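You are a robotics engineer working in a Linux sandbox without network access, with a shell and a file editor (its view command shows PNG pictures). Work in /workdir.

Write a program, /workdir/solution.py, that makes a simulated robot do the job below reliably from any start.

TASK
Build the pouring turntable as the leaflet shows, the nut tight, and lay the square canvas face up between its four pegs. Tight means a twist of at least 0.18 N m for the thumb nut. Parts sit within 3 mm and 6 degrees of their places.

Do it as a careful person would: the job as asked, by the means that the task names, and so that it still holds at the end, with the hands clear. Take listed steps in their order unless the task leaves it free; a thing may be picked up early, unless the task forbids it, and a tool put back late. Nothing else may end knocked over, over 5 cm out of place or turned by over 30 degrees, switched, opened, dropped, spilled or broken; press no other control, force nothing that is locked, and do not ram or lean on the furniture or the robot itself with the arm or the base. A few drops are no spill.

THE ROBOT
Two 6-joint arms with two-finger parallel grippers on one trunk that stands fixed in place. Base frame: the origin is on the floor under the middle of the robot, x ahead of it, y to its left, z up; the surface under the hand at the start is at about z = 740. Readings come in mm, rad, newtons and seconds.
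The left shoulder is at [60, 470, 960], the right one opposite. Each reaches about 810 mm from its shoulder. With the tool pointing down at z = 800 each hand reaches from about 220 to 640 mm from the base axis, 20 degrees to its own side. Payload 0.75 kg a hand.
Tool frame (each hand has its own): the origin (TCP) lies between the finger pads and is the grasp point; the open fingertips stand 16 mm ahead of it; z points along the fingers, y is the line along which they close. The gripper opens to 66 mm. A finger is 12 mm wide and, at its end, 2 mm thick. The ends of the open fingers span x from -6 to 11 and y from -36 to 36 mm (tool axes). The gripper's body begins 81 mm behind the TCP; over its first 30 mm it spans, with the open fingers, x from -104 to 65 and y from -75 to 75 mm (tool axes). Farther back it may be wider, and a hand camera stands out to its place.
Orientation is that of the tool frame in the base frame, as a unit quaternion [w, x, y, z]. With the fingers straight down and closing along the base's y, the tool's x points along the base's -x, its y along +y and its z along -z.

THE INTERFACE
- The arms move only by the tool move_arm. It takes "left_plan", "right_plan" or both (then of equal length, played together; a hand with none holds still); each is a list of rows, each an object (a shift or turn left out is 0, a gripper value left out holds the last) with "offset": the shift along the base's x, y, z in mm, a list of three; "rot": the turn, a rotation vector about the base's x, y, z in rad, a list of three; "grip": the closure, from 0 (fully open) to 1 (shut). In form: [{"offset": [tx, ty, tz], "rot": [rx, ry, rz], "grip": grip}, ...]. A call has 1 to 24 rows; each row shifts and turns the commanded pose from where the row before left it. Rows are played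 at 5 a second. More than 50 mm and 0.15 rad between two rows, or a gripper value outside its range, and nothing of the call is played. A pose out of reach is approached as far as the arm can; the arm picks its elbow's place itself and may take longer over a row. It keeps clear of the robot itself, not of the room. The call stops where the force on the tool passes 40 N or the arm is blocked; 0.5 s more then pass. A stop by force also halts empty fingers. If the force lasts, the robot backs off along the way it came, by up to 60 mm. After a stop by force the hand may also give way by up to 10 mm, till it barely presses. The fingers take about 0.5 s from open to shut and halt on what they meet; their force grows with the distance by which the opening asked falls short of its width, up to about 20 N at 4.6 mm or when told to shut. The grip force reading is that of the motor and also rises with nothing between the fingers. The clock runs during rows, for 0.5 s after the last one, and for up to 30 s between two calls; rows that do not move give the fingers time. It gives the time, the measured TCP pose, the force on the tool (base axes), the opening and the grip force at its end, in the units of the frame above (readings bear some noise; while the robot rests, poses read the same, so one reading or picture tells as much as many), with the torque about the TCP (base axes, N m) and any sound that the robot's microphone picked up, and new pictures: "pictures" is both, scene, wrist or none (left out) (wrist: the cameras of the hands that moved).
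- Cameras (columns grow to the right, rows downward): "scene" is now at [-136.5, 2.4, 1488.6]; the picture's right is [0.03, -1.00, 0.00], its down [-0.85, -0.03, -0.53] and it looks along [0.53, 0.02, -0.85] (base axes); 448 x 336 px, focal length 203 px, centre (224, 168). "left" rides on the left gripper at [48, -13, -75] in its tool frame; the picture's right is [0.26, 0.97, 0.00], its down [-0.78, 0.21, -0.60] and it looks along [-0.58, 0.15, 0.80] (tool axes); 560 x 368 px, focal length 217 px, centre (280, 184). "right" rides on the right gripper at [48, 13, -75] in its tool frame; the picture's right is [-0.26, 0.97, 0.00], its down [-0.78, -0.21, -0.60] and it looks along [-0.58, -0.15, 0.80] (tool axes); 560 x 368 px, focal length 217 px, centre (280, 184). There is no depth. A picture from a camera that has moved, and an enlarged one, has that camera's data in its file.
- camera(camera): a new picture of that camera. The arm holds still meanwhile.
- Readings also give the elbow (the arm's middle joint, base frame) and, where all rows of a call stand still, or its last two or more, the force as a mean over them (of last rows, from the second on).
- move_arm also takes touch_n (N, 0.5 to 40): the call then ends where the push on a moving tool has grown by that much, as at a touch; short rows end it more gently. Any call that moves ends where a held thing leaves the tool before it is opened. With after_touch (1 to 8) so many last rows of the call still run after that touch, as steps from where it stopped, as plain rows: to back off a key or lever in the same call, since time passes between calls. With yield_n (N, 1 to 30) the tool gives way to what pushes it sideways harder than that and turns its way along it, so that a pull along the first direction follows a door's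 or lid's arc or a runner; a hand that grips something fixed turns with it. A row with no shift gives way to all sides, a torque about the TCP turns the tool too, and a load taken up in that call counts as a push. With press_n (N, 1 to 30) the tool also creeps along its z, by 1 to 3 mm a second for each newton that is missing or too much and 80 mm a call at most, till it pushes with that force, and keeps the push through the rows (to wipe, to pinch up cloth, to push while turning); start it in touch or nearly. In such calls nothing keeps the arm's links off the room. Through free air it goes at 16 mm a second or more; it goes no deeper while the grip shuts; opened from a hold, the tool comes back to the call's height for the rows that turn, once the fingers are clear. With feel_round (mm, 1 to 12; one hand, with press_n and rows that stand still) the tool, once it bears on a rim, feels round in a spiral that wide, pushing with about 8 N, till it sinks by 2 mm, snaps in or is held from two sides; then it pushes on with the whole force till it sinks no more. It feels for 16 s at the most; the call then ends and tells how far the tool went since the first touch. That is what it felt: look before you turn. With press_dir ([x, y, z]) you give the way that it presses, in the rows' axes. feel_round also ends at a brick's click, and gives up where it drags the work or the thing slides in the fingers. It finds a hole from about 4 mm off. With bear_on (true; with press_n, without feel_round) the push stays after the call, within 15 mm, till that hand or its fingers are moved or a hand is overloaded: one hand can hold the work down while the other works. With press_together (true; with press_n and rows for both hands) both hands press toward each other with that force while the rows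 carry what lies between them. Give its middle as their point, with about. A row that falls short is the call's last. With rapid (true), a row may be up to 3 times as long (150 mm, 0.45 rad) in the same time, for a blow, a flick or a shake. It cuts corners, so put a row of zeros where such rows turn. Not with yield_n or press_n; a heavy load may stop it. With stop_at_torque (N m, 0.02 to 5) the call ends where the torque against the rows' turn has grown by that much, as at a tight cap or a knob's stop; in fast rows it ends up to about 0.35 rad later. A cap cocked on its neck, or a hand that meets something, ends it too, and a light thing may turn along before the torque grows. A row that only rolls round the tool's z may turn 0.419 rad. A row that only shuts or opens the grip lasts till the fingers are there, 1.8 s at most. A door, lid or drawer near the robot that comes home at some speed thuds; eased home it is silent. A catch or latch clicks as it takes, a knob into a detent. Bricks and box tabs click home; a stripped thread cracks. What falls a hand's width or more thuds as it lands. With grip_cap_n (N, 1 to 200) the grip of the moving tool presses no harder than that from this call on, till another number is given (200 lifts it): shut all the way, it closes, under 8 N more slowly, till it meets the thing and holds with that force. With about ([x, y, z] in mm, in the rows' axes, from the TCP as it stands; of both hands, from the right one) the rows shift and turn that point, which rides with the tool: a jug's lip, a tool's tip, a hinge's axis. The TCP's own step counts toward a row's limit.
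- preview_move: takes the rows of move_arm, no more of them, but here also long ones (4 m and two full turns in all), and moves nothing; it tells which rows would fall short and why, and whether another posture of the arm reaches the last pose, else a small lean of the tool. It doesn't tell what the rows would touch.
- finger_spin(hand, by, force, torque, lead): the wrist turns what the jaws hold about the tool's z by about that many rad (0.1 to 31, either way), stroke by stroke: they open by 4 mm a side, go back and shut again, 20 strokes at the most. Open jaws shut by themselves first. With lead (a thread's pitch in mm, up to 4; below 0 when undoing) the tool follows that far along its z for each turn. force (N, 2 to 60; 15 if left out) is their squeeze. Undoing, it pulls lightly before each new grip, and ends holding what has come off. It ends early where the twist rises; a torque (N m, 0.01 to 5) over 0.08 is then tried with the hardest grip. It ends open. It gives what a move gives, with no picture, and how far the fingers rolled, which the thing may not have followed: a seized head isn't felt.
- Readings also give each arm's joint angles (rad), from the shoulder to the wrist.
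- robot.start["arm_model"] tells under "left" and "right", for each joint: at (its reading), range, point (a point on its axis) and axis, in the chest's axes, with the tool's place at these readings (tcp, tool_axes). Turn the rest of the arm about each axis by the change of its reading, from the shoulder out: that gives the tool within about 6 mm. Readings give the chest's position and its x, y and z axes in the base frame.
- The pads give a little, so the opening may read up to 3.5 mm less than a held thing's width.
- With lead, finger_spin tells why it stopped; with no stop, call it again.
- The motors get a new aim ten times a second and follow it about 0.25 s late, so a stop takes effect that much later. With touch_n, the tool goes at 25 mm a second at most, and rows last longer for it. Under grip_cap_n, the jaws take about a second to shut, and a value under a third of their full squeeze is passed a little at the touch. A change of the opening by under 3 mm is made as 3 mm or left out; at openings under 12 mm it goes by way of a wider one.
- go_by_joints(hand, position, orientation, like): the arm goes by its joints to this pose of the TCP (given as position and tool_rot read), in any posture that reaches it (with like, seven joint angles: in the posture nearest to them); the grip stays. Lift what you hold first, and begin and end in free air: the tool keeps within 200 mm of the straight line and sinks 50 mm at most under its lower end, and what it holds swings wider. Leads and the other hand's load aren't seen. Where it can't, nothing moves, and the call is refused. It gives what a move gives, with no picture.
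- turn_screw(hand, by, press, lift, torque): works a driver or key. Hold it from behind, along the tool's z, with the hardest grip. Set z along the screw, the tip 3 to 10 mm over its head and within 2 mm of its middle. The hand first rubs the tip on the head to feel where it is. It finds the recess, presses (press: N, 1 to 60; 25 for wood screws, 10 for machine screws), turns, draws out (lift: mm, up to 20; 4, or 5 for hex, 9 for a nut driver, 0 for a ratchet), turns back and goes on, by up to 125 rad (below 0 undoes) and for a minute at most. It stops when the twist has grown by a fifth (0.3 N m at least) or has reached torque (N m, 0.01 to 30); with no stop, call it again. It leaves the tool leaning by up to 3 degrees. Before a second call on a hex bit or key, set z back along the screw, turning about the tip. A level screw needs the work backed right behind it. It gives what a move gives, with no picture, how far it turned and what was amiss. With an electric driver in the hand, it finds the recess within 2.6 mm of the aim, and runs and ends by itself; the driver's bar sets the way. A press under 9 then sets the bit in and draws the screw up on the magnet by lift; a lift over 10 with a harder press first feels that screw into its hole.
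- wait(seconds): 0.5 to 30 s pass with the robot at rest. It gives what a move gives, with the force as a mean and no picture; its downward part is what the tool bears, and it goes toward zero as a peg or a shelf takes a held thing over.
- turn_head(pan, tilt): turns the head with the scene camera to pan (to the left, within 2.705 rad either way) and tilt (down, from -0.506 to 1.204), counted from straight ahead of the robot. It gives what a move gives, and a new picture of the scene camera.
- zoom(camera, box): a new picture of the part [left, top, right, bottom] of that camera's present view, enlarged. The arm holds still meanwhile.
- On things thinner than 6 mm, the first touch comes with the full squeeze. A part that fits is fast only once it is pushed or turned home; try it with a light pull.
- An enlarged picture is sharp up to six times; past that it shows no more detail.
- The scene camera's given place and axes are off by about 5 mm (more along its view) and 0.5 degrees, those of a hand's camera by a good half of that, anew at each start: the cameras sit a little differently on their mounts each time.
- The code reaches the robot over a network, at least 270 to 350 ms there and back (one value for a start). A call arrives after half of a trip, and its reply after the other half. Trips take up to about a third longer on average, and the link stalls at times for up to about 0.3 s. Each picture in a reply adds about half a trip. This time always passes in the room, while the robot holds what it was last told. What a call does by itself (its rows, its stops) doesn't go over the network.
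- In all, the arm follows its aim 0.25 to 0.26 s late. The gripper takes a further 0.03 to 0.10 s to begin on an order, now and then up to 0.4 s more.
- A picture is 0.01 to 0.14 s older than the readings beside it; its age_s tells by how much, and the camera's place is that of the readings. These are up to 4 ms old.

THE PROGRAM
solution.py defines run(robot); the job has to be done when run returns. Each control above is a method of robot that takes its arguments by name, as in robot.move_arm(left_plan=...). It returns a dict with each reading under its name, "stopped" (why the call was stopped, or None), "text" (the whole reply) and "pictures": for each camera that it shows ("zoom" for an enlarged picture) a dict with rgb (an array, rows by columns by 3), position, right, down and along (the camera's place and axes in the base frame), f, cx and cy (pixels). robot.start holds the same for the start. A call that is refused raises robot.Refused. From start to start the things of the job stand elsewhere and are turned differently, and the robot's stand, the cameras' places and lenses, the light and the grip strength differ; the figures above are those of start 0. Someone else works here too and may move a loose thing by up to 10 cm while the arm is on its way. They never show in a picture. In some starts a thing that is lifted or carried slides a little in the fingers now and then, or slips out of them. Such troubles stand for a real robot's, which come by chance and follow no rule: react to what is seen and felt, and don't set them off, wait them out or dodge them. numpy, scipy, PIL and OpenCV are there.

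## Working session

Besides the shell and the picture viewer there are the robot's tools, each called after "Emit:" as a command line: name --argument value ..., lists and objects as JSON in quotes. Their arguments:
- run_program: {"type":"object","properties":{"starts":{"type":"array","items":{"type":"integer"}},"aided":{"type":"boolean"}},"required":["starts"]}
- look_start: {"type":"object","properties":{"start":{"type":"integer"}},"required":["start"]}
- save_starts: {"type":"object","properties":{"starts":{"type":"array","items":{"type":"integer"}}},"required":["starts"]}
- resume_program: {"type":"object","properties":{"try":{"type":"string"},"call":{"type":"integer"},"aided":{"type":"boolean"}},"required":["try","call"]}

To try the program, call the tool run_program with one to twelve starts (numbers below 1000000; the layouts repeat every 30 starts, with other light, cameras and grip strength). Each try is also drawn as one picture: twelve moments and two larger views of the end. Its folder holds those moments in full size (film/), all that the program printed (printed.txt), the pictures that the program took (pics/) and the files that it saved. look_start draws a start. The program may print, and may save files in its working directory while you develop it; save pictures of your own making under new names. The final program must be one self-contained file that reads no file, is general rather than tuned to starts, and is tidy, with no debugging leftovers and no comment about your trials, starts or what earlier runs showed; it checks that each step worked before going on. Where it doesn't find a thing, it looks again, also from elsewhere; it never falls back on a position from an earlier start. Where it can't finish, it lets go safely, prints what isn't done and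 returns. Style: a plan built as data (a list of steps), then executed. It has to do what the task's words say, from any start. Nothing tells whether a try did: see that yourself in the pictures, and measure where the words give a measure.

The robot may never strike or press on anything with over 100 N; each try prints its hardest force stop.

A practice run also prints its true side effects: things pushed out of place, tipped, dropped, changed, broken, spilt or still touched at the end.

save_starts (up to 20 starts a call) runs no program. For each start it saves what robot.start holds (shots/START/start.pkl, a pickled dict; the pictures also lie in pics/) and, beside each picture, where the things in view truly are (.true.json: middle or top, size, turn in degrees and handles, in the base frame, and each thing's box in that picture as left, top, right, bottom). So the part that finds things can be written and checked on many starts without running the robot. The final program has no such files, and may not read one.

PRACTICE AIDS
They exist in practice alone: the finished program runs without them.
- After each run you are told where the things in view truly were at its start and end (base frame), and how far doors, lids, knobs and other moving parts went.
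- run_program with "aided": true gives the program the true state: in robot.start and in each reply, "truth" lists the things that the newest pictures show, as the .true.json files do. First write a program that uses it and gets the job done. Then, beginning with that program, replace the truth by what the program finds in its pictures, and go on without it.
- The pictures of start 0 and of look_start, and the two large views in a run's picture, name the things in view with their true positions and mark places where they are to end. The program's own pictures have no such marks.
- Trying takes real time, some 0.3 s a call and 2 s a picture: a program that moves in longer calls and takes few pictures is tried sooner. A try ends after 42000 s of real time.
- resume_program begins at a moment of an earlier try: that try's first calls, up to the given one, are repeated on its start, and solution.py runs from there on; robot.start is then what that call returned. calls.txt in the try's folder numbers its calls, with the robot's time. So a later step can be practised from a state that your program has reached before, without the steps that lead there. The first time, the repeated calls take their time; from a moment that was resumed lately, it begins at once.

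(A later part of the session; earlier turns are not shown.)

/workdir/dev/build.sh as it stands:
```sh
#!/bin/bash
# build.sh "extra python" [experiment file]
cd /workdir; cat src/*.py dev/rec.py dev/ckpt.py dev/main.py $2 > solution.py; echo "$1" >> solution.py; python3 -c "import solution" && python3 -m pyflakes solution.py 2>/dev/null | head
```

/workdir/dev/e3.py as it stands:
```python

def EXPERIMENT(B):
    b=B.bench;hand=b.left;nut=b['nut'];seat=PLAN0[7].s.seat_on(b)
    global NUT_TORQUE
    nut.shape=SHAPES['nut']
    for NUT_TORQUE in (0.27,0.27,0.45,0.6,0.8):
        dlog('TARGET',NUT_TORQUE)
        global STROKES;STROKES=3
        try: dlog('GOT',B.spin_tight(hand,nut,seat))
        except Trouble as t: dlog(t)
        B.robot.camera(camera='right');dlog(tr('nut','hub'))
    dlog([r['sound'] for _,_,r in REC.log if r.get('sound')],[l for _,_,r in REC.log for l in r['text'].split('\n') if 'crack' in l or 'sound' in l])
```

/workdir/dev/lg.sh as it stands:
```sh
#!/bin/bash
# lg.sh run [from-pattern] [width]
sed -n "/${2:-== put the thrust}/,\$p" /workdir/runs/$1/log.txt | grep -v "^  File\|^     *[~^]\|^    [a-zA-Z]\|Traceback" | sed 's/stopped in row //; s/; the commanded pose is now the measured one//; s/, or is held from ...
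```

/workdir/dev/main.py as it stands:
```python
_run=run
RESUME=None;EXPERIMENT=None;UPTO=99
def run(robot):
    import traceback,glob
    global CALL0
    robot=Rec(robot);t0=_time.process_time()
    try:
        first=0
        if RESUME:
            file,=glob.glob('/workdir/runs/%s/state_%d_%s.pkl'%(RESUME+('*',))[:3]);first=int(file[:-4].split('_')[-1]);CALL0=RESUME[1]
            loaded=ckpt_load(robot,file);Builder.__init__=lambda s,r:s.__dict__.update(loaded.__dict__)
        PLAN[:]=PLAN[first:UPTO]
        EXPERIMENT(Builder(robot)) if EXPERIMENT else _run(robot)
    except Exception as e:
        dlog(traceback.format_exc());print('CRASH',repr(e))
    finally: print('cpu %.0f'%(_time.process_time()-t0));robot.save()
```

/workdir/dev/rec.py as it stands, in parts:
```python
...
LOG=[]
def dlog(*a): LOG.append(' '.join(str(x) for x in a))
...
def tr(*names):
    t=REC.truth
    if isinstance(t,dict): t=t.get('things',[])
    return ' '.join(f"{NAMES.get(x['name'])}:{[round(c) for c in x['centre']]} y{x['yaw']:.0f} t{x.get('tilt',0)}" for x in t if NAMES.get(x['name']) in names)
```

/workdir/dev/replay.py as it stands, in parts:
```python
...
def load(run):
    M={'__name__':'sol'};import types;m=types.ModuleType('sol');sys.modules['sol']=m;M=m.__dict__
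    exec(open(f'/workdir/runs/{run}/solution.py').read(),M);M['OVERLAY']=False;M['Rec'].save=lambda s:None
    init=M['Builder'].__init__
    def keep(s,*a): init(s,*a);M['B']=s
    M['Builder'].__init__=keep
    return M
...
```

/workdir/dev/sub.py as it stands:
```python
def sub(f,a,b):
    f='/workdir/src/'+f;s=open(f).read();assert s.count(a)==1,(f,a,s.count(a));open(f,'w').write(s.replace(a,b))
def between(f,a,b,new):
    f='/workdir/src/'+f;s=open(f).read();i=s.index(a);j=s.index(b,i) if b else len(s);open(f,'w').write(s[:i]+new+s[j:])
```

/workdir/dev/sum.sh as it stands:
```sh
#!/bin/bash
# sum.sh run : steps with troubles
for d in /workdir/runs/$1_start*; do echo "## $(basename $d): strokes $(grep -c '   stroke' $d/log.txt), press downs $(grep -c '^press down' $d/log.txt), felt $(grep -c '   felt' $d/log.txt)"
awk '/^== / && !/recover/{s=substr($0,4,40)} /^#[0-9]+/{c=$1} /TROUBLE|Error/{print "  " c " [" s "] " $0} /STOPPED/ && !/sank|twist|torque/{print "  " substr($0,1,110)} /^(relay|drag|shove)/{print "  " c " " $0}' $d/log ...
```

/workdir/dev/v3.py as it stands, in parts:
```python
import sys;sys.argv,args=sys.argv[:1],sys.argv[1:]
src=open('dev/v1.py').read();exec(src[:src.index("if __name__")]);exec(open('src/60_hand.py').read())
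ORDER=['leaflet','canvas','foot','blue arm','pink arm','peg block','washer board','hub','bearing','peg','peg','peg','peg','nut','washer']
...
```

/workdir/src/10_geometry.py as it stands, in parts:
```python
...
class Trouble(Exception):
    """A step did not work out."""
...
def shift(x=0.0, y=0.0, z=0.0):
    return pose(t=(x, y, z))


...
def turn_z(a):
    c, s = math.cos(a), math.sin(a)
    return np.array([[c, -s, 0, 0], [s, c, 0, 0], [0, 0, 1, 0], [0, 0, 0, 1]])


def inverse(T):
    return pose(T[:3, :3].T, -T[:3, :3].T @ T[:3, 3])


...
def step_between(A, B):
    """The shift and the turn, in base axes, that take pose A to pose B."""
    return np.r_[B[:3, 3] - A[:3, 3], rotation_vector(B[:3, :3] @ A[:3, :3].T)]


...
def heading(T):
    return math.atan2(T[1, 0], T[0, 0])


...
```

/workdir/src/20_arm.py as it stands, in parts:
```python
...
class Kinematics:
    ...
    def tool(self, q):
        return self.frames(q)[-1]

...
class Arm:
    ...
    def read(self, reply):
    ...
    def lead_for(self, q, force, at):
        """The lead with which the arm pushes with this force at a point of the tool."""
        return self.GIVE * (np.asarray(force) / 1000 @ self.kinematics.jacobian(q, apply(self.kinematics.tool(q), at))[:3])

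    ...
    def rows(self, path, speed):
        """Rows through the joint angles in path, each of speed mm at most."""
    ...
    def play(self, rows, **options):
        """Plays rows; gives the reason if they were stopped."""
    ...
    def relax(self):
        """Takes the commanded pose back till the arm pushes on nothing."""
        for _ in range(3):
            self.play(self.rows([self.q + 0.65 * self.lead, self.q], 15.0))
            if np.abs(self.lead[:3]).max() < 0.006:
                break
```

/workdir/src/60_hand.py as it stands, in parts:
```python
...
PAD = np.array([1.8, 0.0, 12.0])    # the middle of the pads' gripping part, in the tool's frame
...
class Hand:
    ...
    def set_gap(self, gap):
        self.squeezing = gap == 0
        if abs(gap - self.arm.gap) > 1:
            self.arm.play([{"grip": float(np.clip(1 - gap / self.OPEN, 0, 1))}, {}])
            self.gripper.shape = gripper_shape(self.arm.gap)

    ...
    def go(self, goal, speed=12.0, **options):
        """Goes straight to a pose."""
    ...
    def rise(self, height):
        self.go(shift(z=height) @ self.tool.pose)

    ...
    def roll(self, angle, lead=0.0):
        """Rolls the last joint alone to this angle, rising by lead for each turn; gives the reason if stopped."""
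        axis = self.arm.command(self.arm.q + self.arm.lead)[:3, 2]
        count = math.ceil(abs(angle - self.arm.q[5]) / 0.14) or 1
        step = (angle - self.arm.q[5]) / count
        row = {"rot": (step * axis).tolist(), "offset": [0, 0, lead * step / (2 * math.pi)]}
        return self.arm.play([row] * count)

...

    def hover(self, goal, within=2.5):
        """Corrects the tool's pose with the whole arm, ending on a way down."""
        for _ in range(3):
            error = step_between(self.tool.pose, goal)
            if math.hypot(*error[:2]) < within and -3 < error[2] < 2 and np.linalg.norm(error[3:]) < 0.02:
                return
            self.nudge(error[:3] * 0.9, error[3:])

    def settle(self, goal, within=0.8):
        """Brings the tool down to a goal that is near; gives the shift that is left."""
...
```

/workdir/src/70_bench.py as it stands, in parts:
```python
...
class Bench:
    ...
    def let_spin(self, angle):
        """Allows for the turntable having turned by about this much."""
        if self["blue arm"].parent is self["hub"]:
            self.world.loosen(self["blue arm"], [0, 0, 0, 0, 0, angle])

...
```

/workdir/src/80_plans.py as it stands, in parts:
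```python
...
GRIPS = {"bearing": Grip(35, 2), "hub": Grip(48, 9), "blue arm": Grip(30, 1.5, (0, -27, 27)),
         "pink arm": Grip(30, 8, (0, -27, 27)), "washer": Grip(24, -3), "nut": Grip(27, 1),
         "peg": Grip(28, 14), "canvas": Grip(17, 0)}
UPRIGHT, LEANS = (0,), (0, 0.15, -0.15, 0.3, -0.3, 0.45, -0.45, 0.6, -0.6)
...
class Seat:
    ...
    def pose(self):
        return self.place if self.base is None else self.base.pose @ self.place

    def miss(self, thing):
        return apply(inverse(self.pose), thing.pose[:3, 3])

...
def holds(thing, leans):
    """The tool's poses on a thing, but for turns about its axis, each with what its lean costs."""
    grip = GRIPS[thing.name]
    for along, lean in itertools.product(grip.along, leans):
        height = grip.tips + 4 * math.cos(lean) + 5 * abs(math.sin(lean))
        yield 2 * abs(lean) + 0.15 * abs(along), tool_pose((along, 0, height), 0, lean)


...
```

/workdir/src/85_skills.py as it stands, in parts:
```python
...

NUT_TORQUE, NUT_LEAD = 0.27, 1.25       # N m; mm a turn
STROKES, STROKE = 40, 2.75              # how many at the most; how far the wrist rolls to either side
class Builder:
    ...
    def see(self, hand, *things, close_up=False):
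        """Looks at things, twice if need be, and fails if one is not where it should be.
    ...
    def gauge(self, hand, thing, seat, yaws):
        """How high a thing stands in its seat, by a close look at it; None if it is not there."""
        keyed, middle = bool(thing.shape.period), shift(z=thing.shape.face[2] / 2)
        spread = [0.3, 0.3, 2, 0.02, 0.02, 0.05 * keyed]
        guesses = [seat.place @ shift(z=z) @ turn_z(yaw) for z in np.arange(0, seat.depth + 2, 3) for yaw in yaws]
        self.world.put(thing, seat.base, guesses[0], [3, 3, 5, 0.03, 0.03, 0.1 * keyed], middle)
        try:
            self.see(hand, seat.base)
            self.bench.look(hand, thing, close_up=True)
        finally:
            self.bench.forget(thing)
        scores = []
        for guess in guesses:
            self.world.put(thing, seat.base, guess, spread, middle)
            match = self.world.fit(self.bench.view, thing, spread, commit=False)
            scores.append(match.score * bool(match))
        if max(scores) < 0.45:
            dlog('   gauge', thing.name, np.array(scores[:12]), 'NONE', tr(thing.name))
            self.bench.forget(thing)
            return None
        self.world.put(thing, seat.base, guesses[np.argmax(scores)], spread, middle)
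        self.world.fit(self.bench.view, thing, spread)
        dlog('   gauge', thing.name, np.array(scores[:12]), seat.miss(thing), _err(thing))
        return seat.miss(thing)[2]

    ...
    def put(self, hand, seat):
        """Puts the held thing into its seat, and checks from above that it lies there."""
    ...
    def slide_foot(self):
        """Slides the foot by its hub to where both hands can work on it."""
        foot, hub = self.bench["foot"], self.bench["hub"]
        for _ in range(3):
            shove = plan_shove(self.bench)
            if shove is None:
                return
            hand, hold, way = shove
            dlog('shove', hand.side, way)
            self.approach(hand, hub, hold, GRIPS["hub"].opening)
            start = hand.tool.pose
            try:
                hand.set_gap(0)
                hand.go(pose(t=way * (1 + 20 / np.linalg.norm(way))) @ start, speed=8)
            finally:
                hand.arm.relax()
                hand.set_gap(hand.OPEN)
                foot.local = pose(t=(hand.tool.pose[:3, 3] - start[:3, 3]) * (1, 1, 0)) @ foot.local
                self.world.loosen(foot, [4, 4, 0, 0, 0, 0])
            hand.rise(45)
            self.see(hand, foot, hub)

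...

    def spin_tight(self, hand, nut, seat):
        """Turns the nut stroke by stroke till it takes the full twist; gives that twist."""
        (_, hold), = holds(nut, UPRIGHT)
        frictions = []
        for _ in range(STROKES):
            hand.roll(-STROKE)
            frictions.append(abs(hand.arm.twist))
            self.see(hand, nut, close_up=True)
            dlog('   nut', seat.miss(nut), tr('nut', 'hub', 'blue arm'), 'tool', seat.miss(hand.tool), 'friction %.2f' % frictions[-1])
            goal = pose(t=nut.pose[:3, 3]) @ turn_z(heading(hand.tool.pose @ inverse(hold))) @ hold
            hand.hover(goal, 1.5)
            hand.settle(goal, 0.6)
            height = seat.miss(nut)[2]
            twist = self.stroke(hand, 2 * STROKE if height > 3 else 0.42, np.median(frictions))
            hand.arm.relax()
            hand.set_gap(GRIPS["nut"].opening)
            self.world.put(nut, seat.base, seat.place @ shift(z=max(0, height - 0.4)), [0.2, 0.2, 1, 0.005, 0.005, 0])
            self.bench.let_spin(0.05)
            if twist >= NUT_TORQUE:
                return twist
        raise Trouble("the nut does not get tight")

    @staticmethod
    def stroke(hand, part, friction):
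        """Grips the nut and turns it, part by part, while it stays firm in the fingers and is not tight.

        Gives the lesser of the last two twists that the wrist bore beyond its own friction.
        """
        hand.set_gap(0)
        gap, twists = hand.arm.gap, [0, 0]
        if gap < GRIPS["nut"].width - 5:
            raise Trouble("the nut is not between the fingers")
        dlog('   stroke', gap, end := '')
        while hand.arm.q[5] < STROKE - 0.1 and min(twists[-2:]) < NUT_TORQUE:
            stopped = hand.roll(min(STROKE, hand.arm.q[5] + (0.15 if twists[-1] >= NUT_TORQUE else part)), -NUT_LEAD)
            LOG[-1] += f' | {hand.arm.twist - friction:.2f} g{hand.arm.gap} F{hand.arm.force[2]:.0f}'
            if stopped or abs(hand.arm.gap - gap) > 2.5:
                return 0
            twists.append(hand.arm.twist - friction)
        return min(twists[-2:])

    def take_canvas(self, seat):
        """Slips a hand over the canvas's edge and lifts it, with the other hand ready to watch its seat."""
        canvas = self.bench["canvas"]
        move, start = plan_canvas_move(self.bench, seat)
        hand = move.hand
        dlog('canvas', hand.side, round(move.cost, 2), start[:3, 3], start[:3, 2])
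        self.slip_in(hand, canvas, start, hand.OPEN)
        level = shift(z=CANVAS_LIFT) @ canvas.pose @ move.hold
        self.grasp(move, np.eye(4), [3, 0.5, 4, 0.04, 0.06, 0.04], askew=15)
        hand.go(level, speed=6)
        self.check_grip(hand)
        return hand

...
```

```bash
cd /workdir && cat dev/calls.py; python3 dev/calls.py 040_start2 1 26 | cut -c1-200
```

```text
import sys,pickle,numpy as np
exec(open('src/10_geometry.py').read());np.set_printoptions(linewidth=220,suppress=True,precision=1)
log=pickle.load(open(f'runs/{sys.argv[1]}/log.pkl','rb'));a,b=int(sys.argv[2]),int(sys.argv[3]);last={}
for i,(n,kw,r) in enumerate(log[:b+1]):
    for h in SIDES:
        if h+'_position' not in r: continue
        T=pose(from_quaternion(r[h+'_tool_rot']),r[h+'_position']);q=np.array(r[h+'_joint angles'])[[0,1,3,4,5,6]]
        if i>=a and h+'_plan' in kw:
            c=np.sum([np.r_[x.get('offset',[0]*3),x.get('rot',[0]*3)] for x in kw[h+'_plan']],0);s=step_between(last[h][0],T)
            print(i,h[0],len(kw[h+'_plan']),'cmd',c[:3],(c[3:]*1e3).round(),'got',s[:3],(s[3:]*1e3).round(),'dq',((q-last[h][1])*1e3).round(),'F',np.round(r[h+'_force']),'gap',r[h+'_finger_gap'],r['stopped'] or '')
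        last[h]=T,q
    if i>=a and n!='move_arm': print(i,n,r.get('text','')[:int(sys.argv[4]) if len(sys.argv)>4 else 0])
print({h:last[h][1].round(2).tolist() for h in last})
1 l 2 cmd [0. 0. 0.] [  3.  12. 168.] got [-0.4  1.2 -0.1] [  9.  11. 169.] dq [  0.   0.   0.  -2.   6. 171.] F [-5.  8.  0.] gap 42.4 
2 zoom 
3 l 2 cmd [ -0.    6.1 -10.5] [-1. 11.  2.] got [ 1.6  3.6 -7.3] [-8.  2. 13.] dq [-11.   0.  28.  10. -34.  -3.] F [ 1. -3.  2.] gap 42.4 
4 l 2 cmd [0 0 0] [0. 0. 0.] got [-0.6  0.1 -0.5] [-3.  3. -1.] dq [ 0.  0.  1.  2. -3. -2.] F [ 2. -6.  4.] gap 25.5 
5 l 3 cmd [ 0.   0.  -0.1] [ -14.  -27. -419.] got [ 0.8  0.8 -0.6] [ -14.  -20. -412.] dq [  -3.    0.    0.    5.    3. -421.] F [ 1. -4.  4.] gap 24.4 
6 l 3 cmd [ 0.   0.  -0.1] [ -15.  -28. -419.] got [ 1.6 -0.3  0.5] [ -19.  -28. -418.] dq [  -2.    0.    0.   -1.   -5. -420.] F [ 1. -5.  2.] gap 24.2 
7 l 3 cmd [ 0.   0.  -0.1] [ -12.  -31. -419.] got [ 0.9 -0.8  0.2] [ -21.  -29. -415.] dq [   0.    0.    0.    0.   -7. -417.] F [ 1. -3. -1.] gap 24.2 
8 l 3 cmd [ 0.   0.  -0.1] [  -8.  -37. -418.] got [ 0.5 -1.3  0.1] [ -16.  -31. -414.] dq [   2.    0.    0.   -4.   -3. -411.] F [ 1. -3.  0.] gap 24.2 
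9 l 3 cmd [ 0.   0.  -0.1] [  -8.  -34. -419.] got [-1.  -1.5  0.1] [ -13.  -36. -421.] dq [   3.    0.   -1.   -5.   -4. -413.] F [ 2. -5.  0.] gap 24.2 
10 l 3 cmd [ 0.   0.  -0.1] [  -4.  -37. -418.] got [-1.2 -1.2 -0.3] [  -8.  -36. -416.] dq [   7.    0.    0.   -7.   -5. -410.] F [  5. -10.   1.] gap 24.2 
11 l 3 cmd [ 0.   0.  -0.1] [  -3.  -35. -419.] got [-1.5 -0.8 -0.2] [  -5.  -36. -418.] dq [   6.   -2.    5.   -5.   -7. -412.] F [  5. -11.   2.] gap 24.2 
12 l 3 cmd [ 0.   0.  -0.1] [  -0.  -34. -419.] got [-1.6  0.  -0.1] [  -5.  -35. -421.] dq [   5.   -5.    9.   -6.   -9. -416.] F [  3. -10.   3.] gap 24.2 
13 l 3 cmd [ 0.   0.  -0.1] [   1.  -33. -419.] got [-1.3  0.4 -0.3] [   2.  -28. -416.] dq [   2.    0.    1.   -1.    4. -412.] F [ 2. -9.  3.] gap 24.2 
14 l 2 cmd [ 0.  0. -0.] [   0.  -11. -150.] got [-0.5  0.5 -0.1] [   0.  -14. -154.] dq [   1.   -2.    6.   -4.   -4. -151.] F [  3. -11.   3.] gap 24.2 
15 l 3 cmd [ 0.   0.  -0.1] [   3.  -32. -419.] got [-0.5  1.2 -0.3] [   1.  -29. -419.] dq [   0.   -3.    5.    0.   -1. -421.] F [  2. -10.   4.] gap 24.2 
16 l 2 cmd [ 0.  0. -0.] [   1.  -11. -150.] got [-0.1  0.3 -0.1] [  -2.   -7. -148.] dq [   0.    0.    2.    0.    0. -150.] F [-0. -6.  2.] gap 24.4 
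17 l 1 cmd [-0.9 -3.3  3.2] [-10.  -2.   2.] got [0.  0.  0.1] [ 0. -2. -6.] dq [ 0.  0.  0.  0.  0. -5.] F [-2. -3.  1.] gap 24.4 
18 l 1 cmd [-1.8 -1.5  0.7] [-2.  1. -0.] got [-0.1 -0.1  0.1] [0. 0. 0.] dq [0. 0. 0. 0. 0. 0.] F [-1. -0. -2.] gap 24.4 
19 l 1 cmd [-1.2  0.3 -2.6] [3. 4. 2.] got [ 0.  -0.1 -0.1] [-0.  0.  4.] dq [0. 0. 0. 0. 0. 5.] F [ 2. -4.  3.] gap 24.4 
20 l 2 cmd [0 0 0] [0. 0. 0.] got [ 0.   0.1 -0.2] [  0.  -2. -10.] dq [ 0.  0.  0.  0. -2. -9.] F [ 1. -2.  1.] gap 42.4 
21 camera 
22 l 24 cmd [0. 0. 0.] [ -30.  291. 3335.] got [ 0.6 -0.2 -2. ] [   -3.  -210. -2930.] dq [  -1.    0.    8.    4.  -16. 3339.] F [ 2. -5. -1.] gap 42.4 
23 l 8 cmd [0. 0. 0.] [ -10.   97. 1112.] got [-3.4  8.7 -1.5] [  45.   72. 1096.] dq [   0.   -2.    6.  -11.   37. 1106.] F [-2.  8.  6.] gap 43.9 
24 zoom 
25 l 3 cmd [11.8 -9.9 13.3] [-45.   9.  -7.] got [ 12.7 -15.2  12.8] [-72.  -5.  23.] dq [-20.   2. -48.  35. -18. -15.] F [-4.  6. -2.] gap 42.4 
26 l 2 cmd [ -3.5   9.4 -12.9] [ 56.  34. -19.] got [-3.   8.7 -8.6] [ 46.  36. -26.] dq [ -7.  21.  -5.  11.  46. -35.] F [-6.  9. -0.] gap 42.4 
{'left': [1.04, 0.56, 1.49, 0.08, 1.06, 2.68], 'right': [0.68, 0.77, 1.7, 1.38, 1.09, 0.78]}
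```

```bash
cd /workdir && python3 - <<'E'
exec(open('/workdir/dev/sub.py').read())
sub('85_skills.py','''            hand.roll(-STROKE)
            frictions''','''            hand.rise(6)
            hand.roll(-STROKE)
            frictions''')
E
dev/build.sh "RESUME=('038_start2',555)" dev/e3.py
```

```text
(no output)
```

Emit:
resume_program --try "038_start2" --call 555 --aided true

```text
start 2: the program ran to its end; ended at 1181 s after 96 calls; force stops 0; side effects: spin nut is still touched; picture: runs/041_start2/film.png
truly, at the start (base frame, mm): spindle foot middle [515.0, 95.0, 771.0], turned -102.0 degrees; thrust bearing middle [390.0, 299.0, 745.0], turned 8.0 degrees; turntable hub middle [310.0, 244.0, 765.0], turned -131.0 degrees; blue cross arm middle [369.0, -142.0, 747.0], turned -90.0 degrees; pink cross arm middle [296.0, -191.0, 747.0], turned -92.0 degrees; steel washer middle [610.0, -69.0, 757.0], turned -101.0 degrees; canvas peg middle [456.0, -74.0, 763.0], turned -96.0 degrees; canvas peg middle [450.0, -129.0, 763.0], turned -96.0 degrees; canvas peg middle [444.0, -183.0, 763.0], turned -96.0 degrees; canvas peg middle [456.0, -376.0, 759.0], turned -152.0 degrees; square blank canvas middle [520.0, 285.0, 788.0], turned -96.0 degrees; thumb nut middle [599.0, -123.0, 753.0], turned -101.0 degrees; peg block middle [447.0, -156.0, 748.0], turned -96.0 degrees; canvas stand block middle [520.0, 285.0, 760.0], turned -96.0 degrees; washer board middle [604.0, -98.0, 748.0], turned -101.0 degrees
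truly, at the end (base frame, mm): spindle foot middle [295.0, 35.0, 771.0], turned -100.0 degrees; turntable hub middle [296.0, 35.0, 807.0], turned -152.0 degrees; blue cross arm middle [296.0, 34.0, 816.0], turned 25.0 degrees; pink cross arm middle [297.0, 34.0, 816.0], turned 116.0 degrees; steel washer middle [296.0, 33.0, 824.0], turned -97.0 degrees; square blank canvas middle [520.0, 285.0, 788.0], turned -96.0 degrees; thumb nut middle [296.0, 33.0, 831.0], turned 8.0 degrees; peg block middle [447.0, -156.0, 748.0], turned -96.0 degrees; washer board middle [604.0, -98.0, 748.0], turned -101.0 degrees; canvas stand block middle [520.0, 285.0, 760.0], turned -96.0 degrees; leaflet middle [765.0, -39.0, 873.0], turned -93.0 degrees
cpu 2
```

```bash
cd /workdir && cut -c1-330 runs/041_start2/log.txt
```

```text
TARGET 0.27
#3 pic1 left: hub! 0.32/1.2, *foot 0.64/1.6(1.5,1.9,0.1), *nut 0.78/1.7(2.3,1.5,0.6)
   nut [ 0.05 -0.15  1.23] hub:[294, 49, 806] y-124 t0 blue arm:[295, 48, 816] y22 t0 nut:[294, 49, 831] y-52 t0 tool [ 0.66 -3.06 33.16] friction 0.10
   stroke 25.5  | 0.03 g24.4 F2 | 0.04 g24.4 F2 | -0.00 g24.4 F0 | 0.05 g24.4 F2 | 0.06 g24.4 F-0 | 0.05 g24.4 F0 | 0.15 g24.4 F2 | 0.13 g24.4 F2 | 0.23 g24.4 F4 | 0.26 g24.4 F3 | 0.48 g24.4 F2 | 0.42 g25.2 F2
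GOT 0.41679195009764963
hub:[294, 49, 806] y-156 t0 nut:[294, 49, 830] y33 t0
TARGET 0.27
#28 pic3 left: *foot 0.68/0.3(1.1,2.7,0.2), *nut 0.74/0.9(2.0,2.6,0.7)
   nut [0.08 0.02 0.13] hub:[294, 49, 806] y-156 t0 blue arm:[295, 48, 816] y18 t0 nut:[294, 49, 830] y33 t0 tool [ 0.35 -2.58 25.24] friction 0.06
   stroke 25.0  | 0.12 g26.0 F2 | 0.45 g25.0 F-0 | 0.38 g25.7 F-0
GOT 0.37846414211928936
hub:[294, 49, 806] y-157 t0 nut:[294, 49, 830] y32 t0
TARGET 0.45
#48 pic5 left: *foot 0.65/0.4(1.0,3.3,0.1), *nut 0.73/2.0(2.0,3.2,0.7)
   nut [-0.04  0.14  0.28] hub:[294, 49, 806] y-157 t0 blue arm:[295, 48, 816] y19 t0 nut:[294, 49, 830] y32 t0 tool [ 4.75  2.64 24.99] friction 0.07
   stroke 24.7  | 0.17 g26.0 F2 | 0.42 g24.4 F2 | 0.44 g25.5 F-0 | 0.03 g25.0 F0 | 0.46 g24.4 F-0 | 0.46 g25.0 F-0
GOT 0.455059946564957
hub:[293, 49, 807] y-158 t1 nut:[293, 49, 831] y1 t1
TARGET 0.6
#70 pic7 left: *foot 0.66/0.6(1.0,3.3,0.1), *nut 0.77/1.7(2.1,3.2,1.1)
   nut [-0.02  0.16  0.71] hub:[294, 49, 806] y-158 t0 blue arm:[294, 49, 816] y19 t0 nut:[294, 49, 830] y1 t0 tool [ 6.39 -1.7  30.4 ] friction 0.07
   stroke 26.0  | -0.03 g24.2 F2 | 0.31 g26.0 F3
#77 STOPPED stopped in row 3 (left hand): the held thing left the tool; the commanded pose is now the measured one | -0.16 g0.0 F0
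#82 pic8 left: blue arm! 0.30/2.7, *foot 0.64/1.9(1.2,3.0,0.2), *nut 0.44/4.4(1.3,4.6,-1.0)
   nut [-0.06 -0.52 -0.59] hub:[294, 48, 807] y-156 t4 blue arm:[295, 47, 817] y22 t4 nut:[295, 46, 831] y4 t4 tool [16.43 20.98 22.98] friction 0.48
the nut is not between the fingers
hub:[295, 35, 807] y-152 t1 nut:[295, 35, 830] y7 t1
TARGET 0.8
#95 STOPPED stopped in row 2 (left hand): the held thing left the tool; the commanded pose is now the measured one
the left hand was stopped: stopped in row 2 (left hand): the held thing left the tool; the commanded pose is now the measured one
hub:[296, 35, 807] y-152 t3 nut:[296, 33, 831] y8 t3
[] []
```

```bash
cd /workdir && python3 - <<'E'
exec(open('/workdir/dev/sub.py').read())
sub('85_skills.py','NUT_TORQUE, NUT_LEAD = 0.27,','NUT_TORQUE, NUT_LEAD = 0.25,')
between('85_skills.py','    def spin_tight(','    def take_canvas(','''    def spin_tight(self, hand, nut, seat):
        """Turns the nut stroke by stroke till it takes the full twist; gives that twist."""
        (_, hold), = holds(nut, UPRIGHT)
        frictions = []
        for _ in range(STROKES):
            if seat.miss(hand.tool)[2] < 21:
                hand.rise(6)
            hand.roll(-STROKE)
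            frictions.append(abs(hand.arm.twist))
            self.see(hand, nut, close_up=True)
            dlog('   nut', seat.miss(nut), tr('nut', 'hub', 'blue arm'), 'tool', seat.miss(hand.tool), 'friction %.2f' % frictions[-1])
            goal = pose(t=nut.pose[:3, 3]) @ turn_z(heading(hand.tool.pose @ inverse(hold))) @ hold
            hand.hover(shift(z=np.clip(hand.tool.pose[2, 3] - goal[2, 3], 1, 10)) @ goal, 2)
            hand.settle(goal, 0.6)
            height = seat.miss(nut)[2]
            twist = self.stroke(hand, 2 * STROKE if height > 3 else 0.42, min(np.median(frictions), 0.2))
            hand.arm.relax()
            hand.set_gap(GRIPS["nut"].opening + 4)
            self.world.put(nut, seat.base, seat.place @ shift(z=max(0, height - 0.4)), [0.2, 0.2, 1, 0.005, 0.005, 0])
            self.bench.let_spin(0.05)
            if twist >= NUT_TORQUE:
                return twist
        raise Trouble("the nut does not get tight")

    @staticmethod
    def stroke(hand, part, friction):
        """Grips the nut and turns it, part by part, till the wrist is at its end or the nut is tight.

        Gives the lesser of the last two twists that the wrist bore beyond its own friction.
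        """
        hand.set_gap(0)
        twists = [0, 0]
        dlog('   stroke', hand.arm.gap, 'tool', hand.tool.pose[:3, 3])
        while hand.arm.gap > GRIPS["nut"].width - 5:
            if hand.arm.q[5] > STROKE - 0.1 or min(twists[-2:]) >= NUT_TORQUE:
                return min(twists[-2:])
            if hand.roll(min(STROKE, hand.arm.q[5] + (0.14 if twists[-1] > 0.6 * NUT_TORQUE else part)), -NUT_LEAD):
                break
            twists.append(hand.arm.twist - friction)
            LOG[-1] += f' | {twists[-1]:.2f} g{hand.arm.gap}'
        raise Trouble("the nut is not between the fingers")

''')
E
python3 - <<'E'
import pickle,glob,numpy as np
for f in sorted(glob.glob('/workdir/runs/*/log.pkl')):
    try: L=pickle.load(open(f,'rb'))
    except Exception: continue
    g={s:[r[s+'_grip_force'] for _,_,r in L if s+'_grip_force' in r and 15<r[s+'_finger_gap']<50 and r[s+'_grip_force']>10] for s in('left','right')}
    slips=sum('left the tool' in str(r.get('stopped')) for _,_,r in L)
    if len(L)>100: print(f.split('/')[-2],{s:round(float(np.median(v)),1) for s,v in g.items() if v},len(L),'slips',slips,end=' ; ')
E
```

```text
006_start0 {} 131 slips 0 ; 007_start1 {} 247 slips 0 ; 007_start2 {} 245 slips 0 ; 007_start3 {} 246 slips 0 ; 007_start9 {} 245 slips 0 ; 013_start1 {} 156 slips 0 ; 014_start1 {} 163 slips 0 ; 015_start0 {} 122 slips 0 ; 015_start1 {} 122 slips 0 ; 019_start1 {'left': 22.1, 'right': 21.8} 121 slips 0 ; 020_start13 {'left': 32.9} 145 slips 0 ; 021_start13 {} 585 slips 0 ; 022_start1 {'left': 22.0, 'right': 22.0} 239 slips 0 ; 022_start13 {'left': 32.5} 239 slips 0 ; 023_start1 {'left': 22.0, 'right': 21.9} 129 slips 0 ; 023_start13 {'left': 32.8, 'right': 33.0} 171 slips 0 ; 024_start1 {'left': 22.0, 'right': 22.0} 159 slips 0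 ; 024_start13 {'left': 32.8} 117 slips 0 ; 026_start13 {'left': 32.9, 'right': 33.0} 212 slips 0 ; 027_start13 {'left': 32.9, 'right': 33.0} 240 slips 0 ; 028_start13 {'left': 32.9} 119 slips 0 ; 029_start4 {'left': 19.9, 'right': 20.1} 438 slips 0 ; 030_start3 {'left': 32.9, 'right': 33.0} 351 slips 1 ; 030_start4 {'left': 20.0, 'right': 20.0} 256 slips 0 ; 033_start3 {'left': 33.0, 'right': 33.1} 331 slips 0 ; 033_start4 {'left': 19.7, 'right': 20.0} 336 slips 2 ; 034_start3 {'left': 33.0, 'right': 33.0} 840 slips 0 ; 034_start4 {'left': 20.0, 'right': 20.0} 971 slips 3 ; 036_start3 {} 128 slips 0 ; 037_start3 {'left': 33.2, 'right': 33.0} 216 slips 0 ; 038_start0 {'left': 19.9, 'right': 20.0} 856 slips 2 ; 038_start1 {'left': 21.9, 'right': 22.0} 917 slips 3 ; 038_start2 {'left': 29.0, 'right': 29.1} 763 slips 2 ; 038_start5 {'left': 33.1, 'right': 33.0} 735 slips 1 ; 039_start2 {'left': 28.8} 101 slips 0 ; 
```

```bash
cd /workdir && for r in 030_start3 033_start4 034_start4 038_start0 038_start1 038_start5; do echo "## $r"; awk '/^== / && !/recover/{s=substr($0,4,50)} /left the tool/ && /STOPPED/{print s " :: " substr($0,1,60)} /not in the fingers/{print s " :: " $0}' runs/$r/log.txt; done; dev/sum.sh 038 20
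```

```text
## 030_start3
put the thrust bearing on the spindle bearing :: #40 STOPPED stopped in row 5 (left hand): the held thing lef
## 033_start4
screw the thumb nut tight nut :: #257 STOPPED stopped in row 4 (right hand): the held thing l
screw the thumb nut tight nut :: #277 STOPPED stopped in row 5 (right hand): the held thing l
## 034_start4
screw the thumb nut tight nut :: #584 STOPPED stopped in row 19 (left hand): the held thing l
screw the thumb nut tight nut :: #603 STOPPED stopped in row 10 (left hand): the held thing l
screw the thumb nut tight nut :: #620 STOPPED stopped in row 17 (left hand): the held thing l
## 038_start0
screw the thumb nut tight nut :: #624 STOPPED stopped in row 9 (left hand): the held thing le
screw the thumb nut tight nut :: #640 STOPPED stopped in row 11 (left hand): the held thing l
## 038_start1
screw the thumb nut tight nut :: #528 STOPPED stopped in row 17 (left hand): the held thing l
screw the thumb nut tight nut :: #622 STOPPED stopped in row 11 (left hand): the held thing l
screw the thumb nut tight nut :: #688 STOPPED stopped in row 7 (left hand): the held thing le
## 038_start5
screw the thumb nut tight nut :: #508 STOPPED stopped in row 12 (left hand): the held thing l
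## 038_start0: strokes 21, press downs 0, felt 1
  #96 shove left [-56.08 -98.64   0.  ]
  #113 shove left [-24.43 -14.18   0.  ]
  #130 shove left [-23.8  -13.95   0.  ]
  #183 drag right [61.47  0.    0.  ]
  #624 STOPPED stopped in row 9 (left hand): the held thing left the tool; the commanded pose is now the measure
  #640 STOPPED stopped in row 11 (left hand): the held thing left the tool; the commanded pose is now the measur
## 038_start1: strokes 23, press downs 0, felt 2
  #112 [put the blue arm on the stud blue arm] !! TROUBLE the blue arm is not where it should be
  #528 STOPPED stopped in row 17 (left hand): the held thing left the tool; the commanded pose is now the measur
  #533 [screw the thumb nut tight nut] !! TROUBLE the nut is not where it should be
  #547 [screw the thumb nut tight nut] !! TROUBLE no nut is to be found
  #622 STOPPED stopped in row 11 (left hand): the held thing left the tool; the commanded pose is now the measur
  #629 [screw the thumb nut tight nut] !! TROUBLE the nut is not where it should be
  #688 STOPPED stopped in row 7 (left hand): the held thing left the tool; the commanded pose is now the measure
  #905 [lay the canvas between the pegs canvas] !! TROUBLE the canvas is not right down
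## 038_start2: strokes 22, press downs 0, felt 1
  #112 shove left [-224.99  -50.93    0.  ]
  #237 relay right [350. -90.]
  #572 STOPPED stopped in row 8 (left hand): the held thing left the tool; the commanded pose is now the measure
  #580 STOPPED stopped in row 10 (left hand): the held thing left the tool; the commanded pose is now the measur
  #585 [screw the thumb nut tight nut] !! TROUBLE the nut is not right down
  #599 [screw the thumb nut tight nut] !! TROUBLE no nut is to be found
  #643 [screw the thumb nut tight nut] !! TROUBLE no nut is to be found
  #689 [screw the thumb nut tight nut] !! TROUBLE the nut is not where it should be
  #721 [screw the thumb nut tight nut] !! TROUBLE the nut is not where it should be
  #743 [screw the thumb nut tight nut] !! TROUBLE the nut is not where it should be
## 038_start5: strokes 18, press downs 1, felt 2
  #89 shove left [-50.41   0.31   0.  ]
  #144 drag right [67.17  0.    0.  ]
  #508 STOPPED stopped in row 12 (left hand): the held thing left the tool; the commanded pose is now the measur
```

```bash
cd /workdir && dev/lg.sh 038_start0 "== slide" 200 | head -20; python3 dev/calls.py 038_start0 121 128 | cut -c1-170; dev/lg.sh 038_start1 "== lay the canvas" 260 | grep -v "^#.*scene" | tail -22
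```

```text
== slide the foot within reach of both hands 
shove left [-56.08 -98.64   0.  ]
#99 pic25 left: *foot 0.70/0.5(1.0,0.7,0.4), *hub 0.57/1.3(0.5,0.6,0.8)
#103 pic26 left: *foot 0.69/1.0(1.0,0.7,0.4), *hub 0.58/1.2(0.6,0.5,0.8)
#113 pic27 left: *foot 0.70/0.2(1.4,1.2,0.4), *hub 0.59/1.3(1.1,1.1,0.8)
shove left [-24.43 -14.18   0.  ]
#116 pic28 left: *foot 0.68/1.3(1.5,1.0,0.4), *hub 0.56/1.2(1.3,0.9,0.7)
#119 pic29 left: *foot 0.68/1.2(1.5,0.8,0.4), *hub 0.56/1.2(1.5,0.8,0.7)
#130 pic30 left: *foot 0.70/0.7(1.8,0.9,0.4), *hub 0.58/0.9(1.7,1.0,0.7)
shove left [-23.8  -13.95   0.  ]
#133 pic31 left: *foot 0.68/0.6(1.8,0.9,0.4), *hub 0.57/0.7(1.8,1.0,0.7)
#137 pic32 left: *foot 0.69/0.6(1.9,0.8,0.4), *hub 0.56/0.7(1.8,0.9,0.7)
#148 pic33 left: *foot 0.71/0.4(2.1,0.8,0.4), *hub 0.57/0.9(1.1,0.9,0.7)
== put the blue arm on the stud blue arm
move blue arm right 1.46 lean 0.3
#152 pic34 right: foot 0.65/0.8(1.7,0.7,0.4), *blue arm 0.75/2.0(0.7,0.4,-0.1)
#156 pic35 right: *blue arm 0.74/0.6(0.8,0.4,-0.0)
#164 pic36 right: *foot 0.49/0.6(1.9,0.7,0.4), *hub! 0.00/0.0(1.0,0.8,0.6), *blue arm 0.67/0.9(1.0,-1.1,0.2)
#167 pic37 right: *foot 0.50/0.8(1.9,0.5,0.4), *hub! 0.00/0.0(0.9,0.6,0.6), *blue arm 0.69/0.2(1.6,0.2,-0.1)
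   lower 2 | 22.4 e0.2 F2 | 18.8 e0.1 F3 | 16.1 e1.4 F3 | 11.3 e1.5 F3 | 7.0 e0.6 F3 | 1.8 e0.6 F2 | -0.1 e0.5 F4
121 l 1 cmd [ 1.2 -0.3 -3.8] [-2. -6.  1.] got [ 2.  -0.8 -3. ] [-7. -8.  0.] dq [ -1.   5.   0.  -1. -16.  -2.] F [ 0. -0.  3.] gap 62.9 
122 l 1 cmd [-0.5  0.4 -1.8] [ 2.  3. -0.] got [-0.2  0.1 -1.2] [-1. -2.  2.] dq [ 0.  2.  6.  0. -7.  2.] F [ 2. -2.  2.] gap 62.9 
123 l 2 cmd [0 0 0] [0. 0. 0.] got [-1.7 -0.3 -0.8] [ 2.  3. -2.] dq [3. 0. 1. 1. 2. 0.] F [-2.  2.  4.] gap 45.0 
124 l 8 cmd [-40.5 -29.4  18.2] [-32. -17.  -3.] got [-0.8 -0.2  0.4] [ -1. -24.  65.] dq [ 16. -10.  21. -61. -30. 113.] F [18. -7. -5.] gap 45.0 
125 l 1 cmd [ 9.8  8.2 -7. ] [ 9.  7. 22.] got [-0.1  0.   0. ] [-3. -1. -1.] dq [0. 0. 2. 0. 0. 0.] F [13. -5. -4.] gap 45.0 
126 l 1 cmd [ 7.9  6.4 -4.7] [ 7.  3. 16.] got [0.1 0.  0. ] [-1.  1.  7.] dq [ 0. -2.  2.  0. -2.  7.] F [ 9. -6. -1.] gap 45.0 
127 l 1 cmd [ 4.3  1.8 -0.5] [-1. -1.  7.] got [0.  0.1 0. ] [-3.  4. -1.] dq [-2.  0.  0.  6. -2. -5.] F [ 6. -0.  0.] gap 45.0 
128 l 2 cmd [0 0 0] [0. 0. 0.] got [-8.9 -5.4 -0.2] [ -4.  10. -13.] dq [16.  0.  0. 13.  4. -3.] F [1. 0. 0.] gap 66.0 
{'left': [0.96, 0.75, 1.3, 0.0, 0.75, -0.04], 'right': [0.07, -0.27, 2.1, 0.02, 1.3, 0.11]}
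#886 pic159 left: *foot 0.49/0.8(-0.2,-4.8,0.5), *blue arm 0.68/0.7(0.5,-4.7,0.1), *canvas 0.80/1.9(-0.3,-3.5,-0.3)
   canvas [-0.66  3.8  34.23] 0.008 0.015 [-1.  -0.7 -5.1] canvas:[355, -34, 878] y-80 t1
#890 pic160 right: *foot! 0.00/0.0(-0.2,-4.8,0.5), *blue arm 0.70/0.3(0.5,-4.7,0.0), *canvas 0.85/1.3(0.1,-4.3,-0.0)
#891 pic161 left: *foot 0.51/0.7(-0.2,-4.8,0.5), *blue arm! 0.57/1.1(0.4,-4.7,0.1), *canvas 0.80/2.2(-1.0,-2.7,-0.0)
   canvas [-1.23 -0.61 17.41] 0.014 0.004 [-1.3  2.1  0.9] canvas:[351, -35, 861] y-81 t0
#892 pic162 right: *foot! 0.00/0.0(-0.1,-4.8,0.5), *blue arm 0.67/0.3(0.5,-4.6,0.1), *canvas 0.86/2.6(0.0,-4.1,-0.2)
#893 pic163 left: peg! 0.72/0.7, *foot 0.49/0.6(-0.1,-4.8,0.5), *blue arm! 0.53/1.1(0.4,-4.7,0.0), *canvas 0.81/2.3(-1.4,-3.3,-0.2)
   canvas [-0.73 -1.11 17.2 ] 0.013 0.006 [-1.3  2.1  0.9] canvas:[351, -35, 861] y-81 t0
#895 pic164 right: *foot! 0.00/0.0(-0.0,-4.8,0.5), *blue arm 0.71/0.3(0.4,-4.7,0.1), *canvas 0.81/2.5(0.1,-4.6,-0.5)
#896 pic165 left: pink arm! 0.61/1.8, *foot 0.48/0.5(-0.0,-4.8,0.5), *blue arm! 0.54/1.1(0.4,-4.7,0.1), *canvas 0.81/1.5(-0.2,-3.3,0.9)
   canvas [-0.49  0.25  7.33] 0.012 0.003 [-7.1  3.9  3.5] canvas:[351, -35, 850] y-81 t0
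#899 pic166 right: *foot! 0.00/0.0(-0.0,-4.9,0.5), *blue arm 0.68/0.5(0.4,-4.8,0.1), *canvas 0.80/1.2(0.4,-4.8,0.1)
   canvas [1.07 0.75 0.53] 0.006 0.01 [-8.   5.7  6.4] canvas:[351, -35, 844] y-81 t0
#904 pic167 right: *foot! 0.00/0.0(0.0,-4.9,0.5), *blue arm 0.54/0.3(0.4,-4.8,0.0)
#905 pic168 right: *canvas 0.82/0.3(0.5,-4.7,0.2)
   gauge canvas [0.82 0.82 0.82 0.82 0.51 0.45] [0.58 0.21 2.03] (-0.1,-4.7,1.6)
!! TROUBLE the canvas is not right down
== recover
== lay the canvas between the pegs canvas
#915 pic173 right: *foot! 0.00/0.0(-0.3,-4.7,0.5), *blue arm 0.62/0.7(0.1,-4.7,0.0)
#916 pic174 right: *canvas 0.94/0.4(0.4,-4.4,0.3)
   gauge canvas [0.94 0.94 0.94 0.   0.   0.   0.   0.   0.   0.   0.   0.  ] [0.44 0.5  1.19] (0.1,-4.3,0.7)
```

```bash
cd /workdir && python3 - <<'E'
exec(open('/workdir/dev/sub.py').read())
sub('85_skills.py','''guesses[np.argmax(scores)], spread, middle)''','''guesses[np.argmax(np.array(scores) > max(scores) - 0.025)], spread, middle)''')
sub('85_skills.py','''                hand.go(pose(t=way * (1 + 20 / np.linalg.norm(way))) @ start, speed=8)
''','''                hand.haul(pose(t=way) @ start)
''')
sub('60_hand.py','''    def hover(''','''    def haul(self, goal):
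        """Goes to a pose against a drag, leading by as much as that takes."""
        self.go(goal, speed=8)
        for _ in range(4):
            short = step_between(self.tool.pose, goal)[:3] * (1, 1, 0)
            if np.linalg.norm(short) < 8 or np.linalg.norm(self.arm.force) > 26:
                return
            way = short / np.linalg.norm(short)
            lead = self.arm.lead_for(self.arm.q, min(8, 0.3 * np.linalg.norm(short)) * way, PAD)
            dlog('   haul', short, self.arm.force)
            self.arm.play(self.arm.rows([self.arm.q + self.arm.lead, self.arm.q + self.arm.lead + lead], 6))

    def hover(''')
E
dev/build.sh ""
```

```text
(no output)
```

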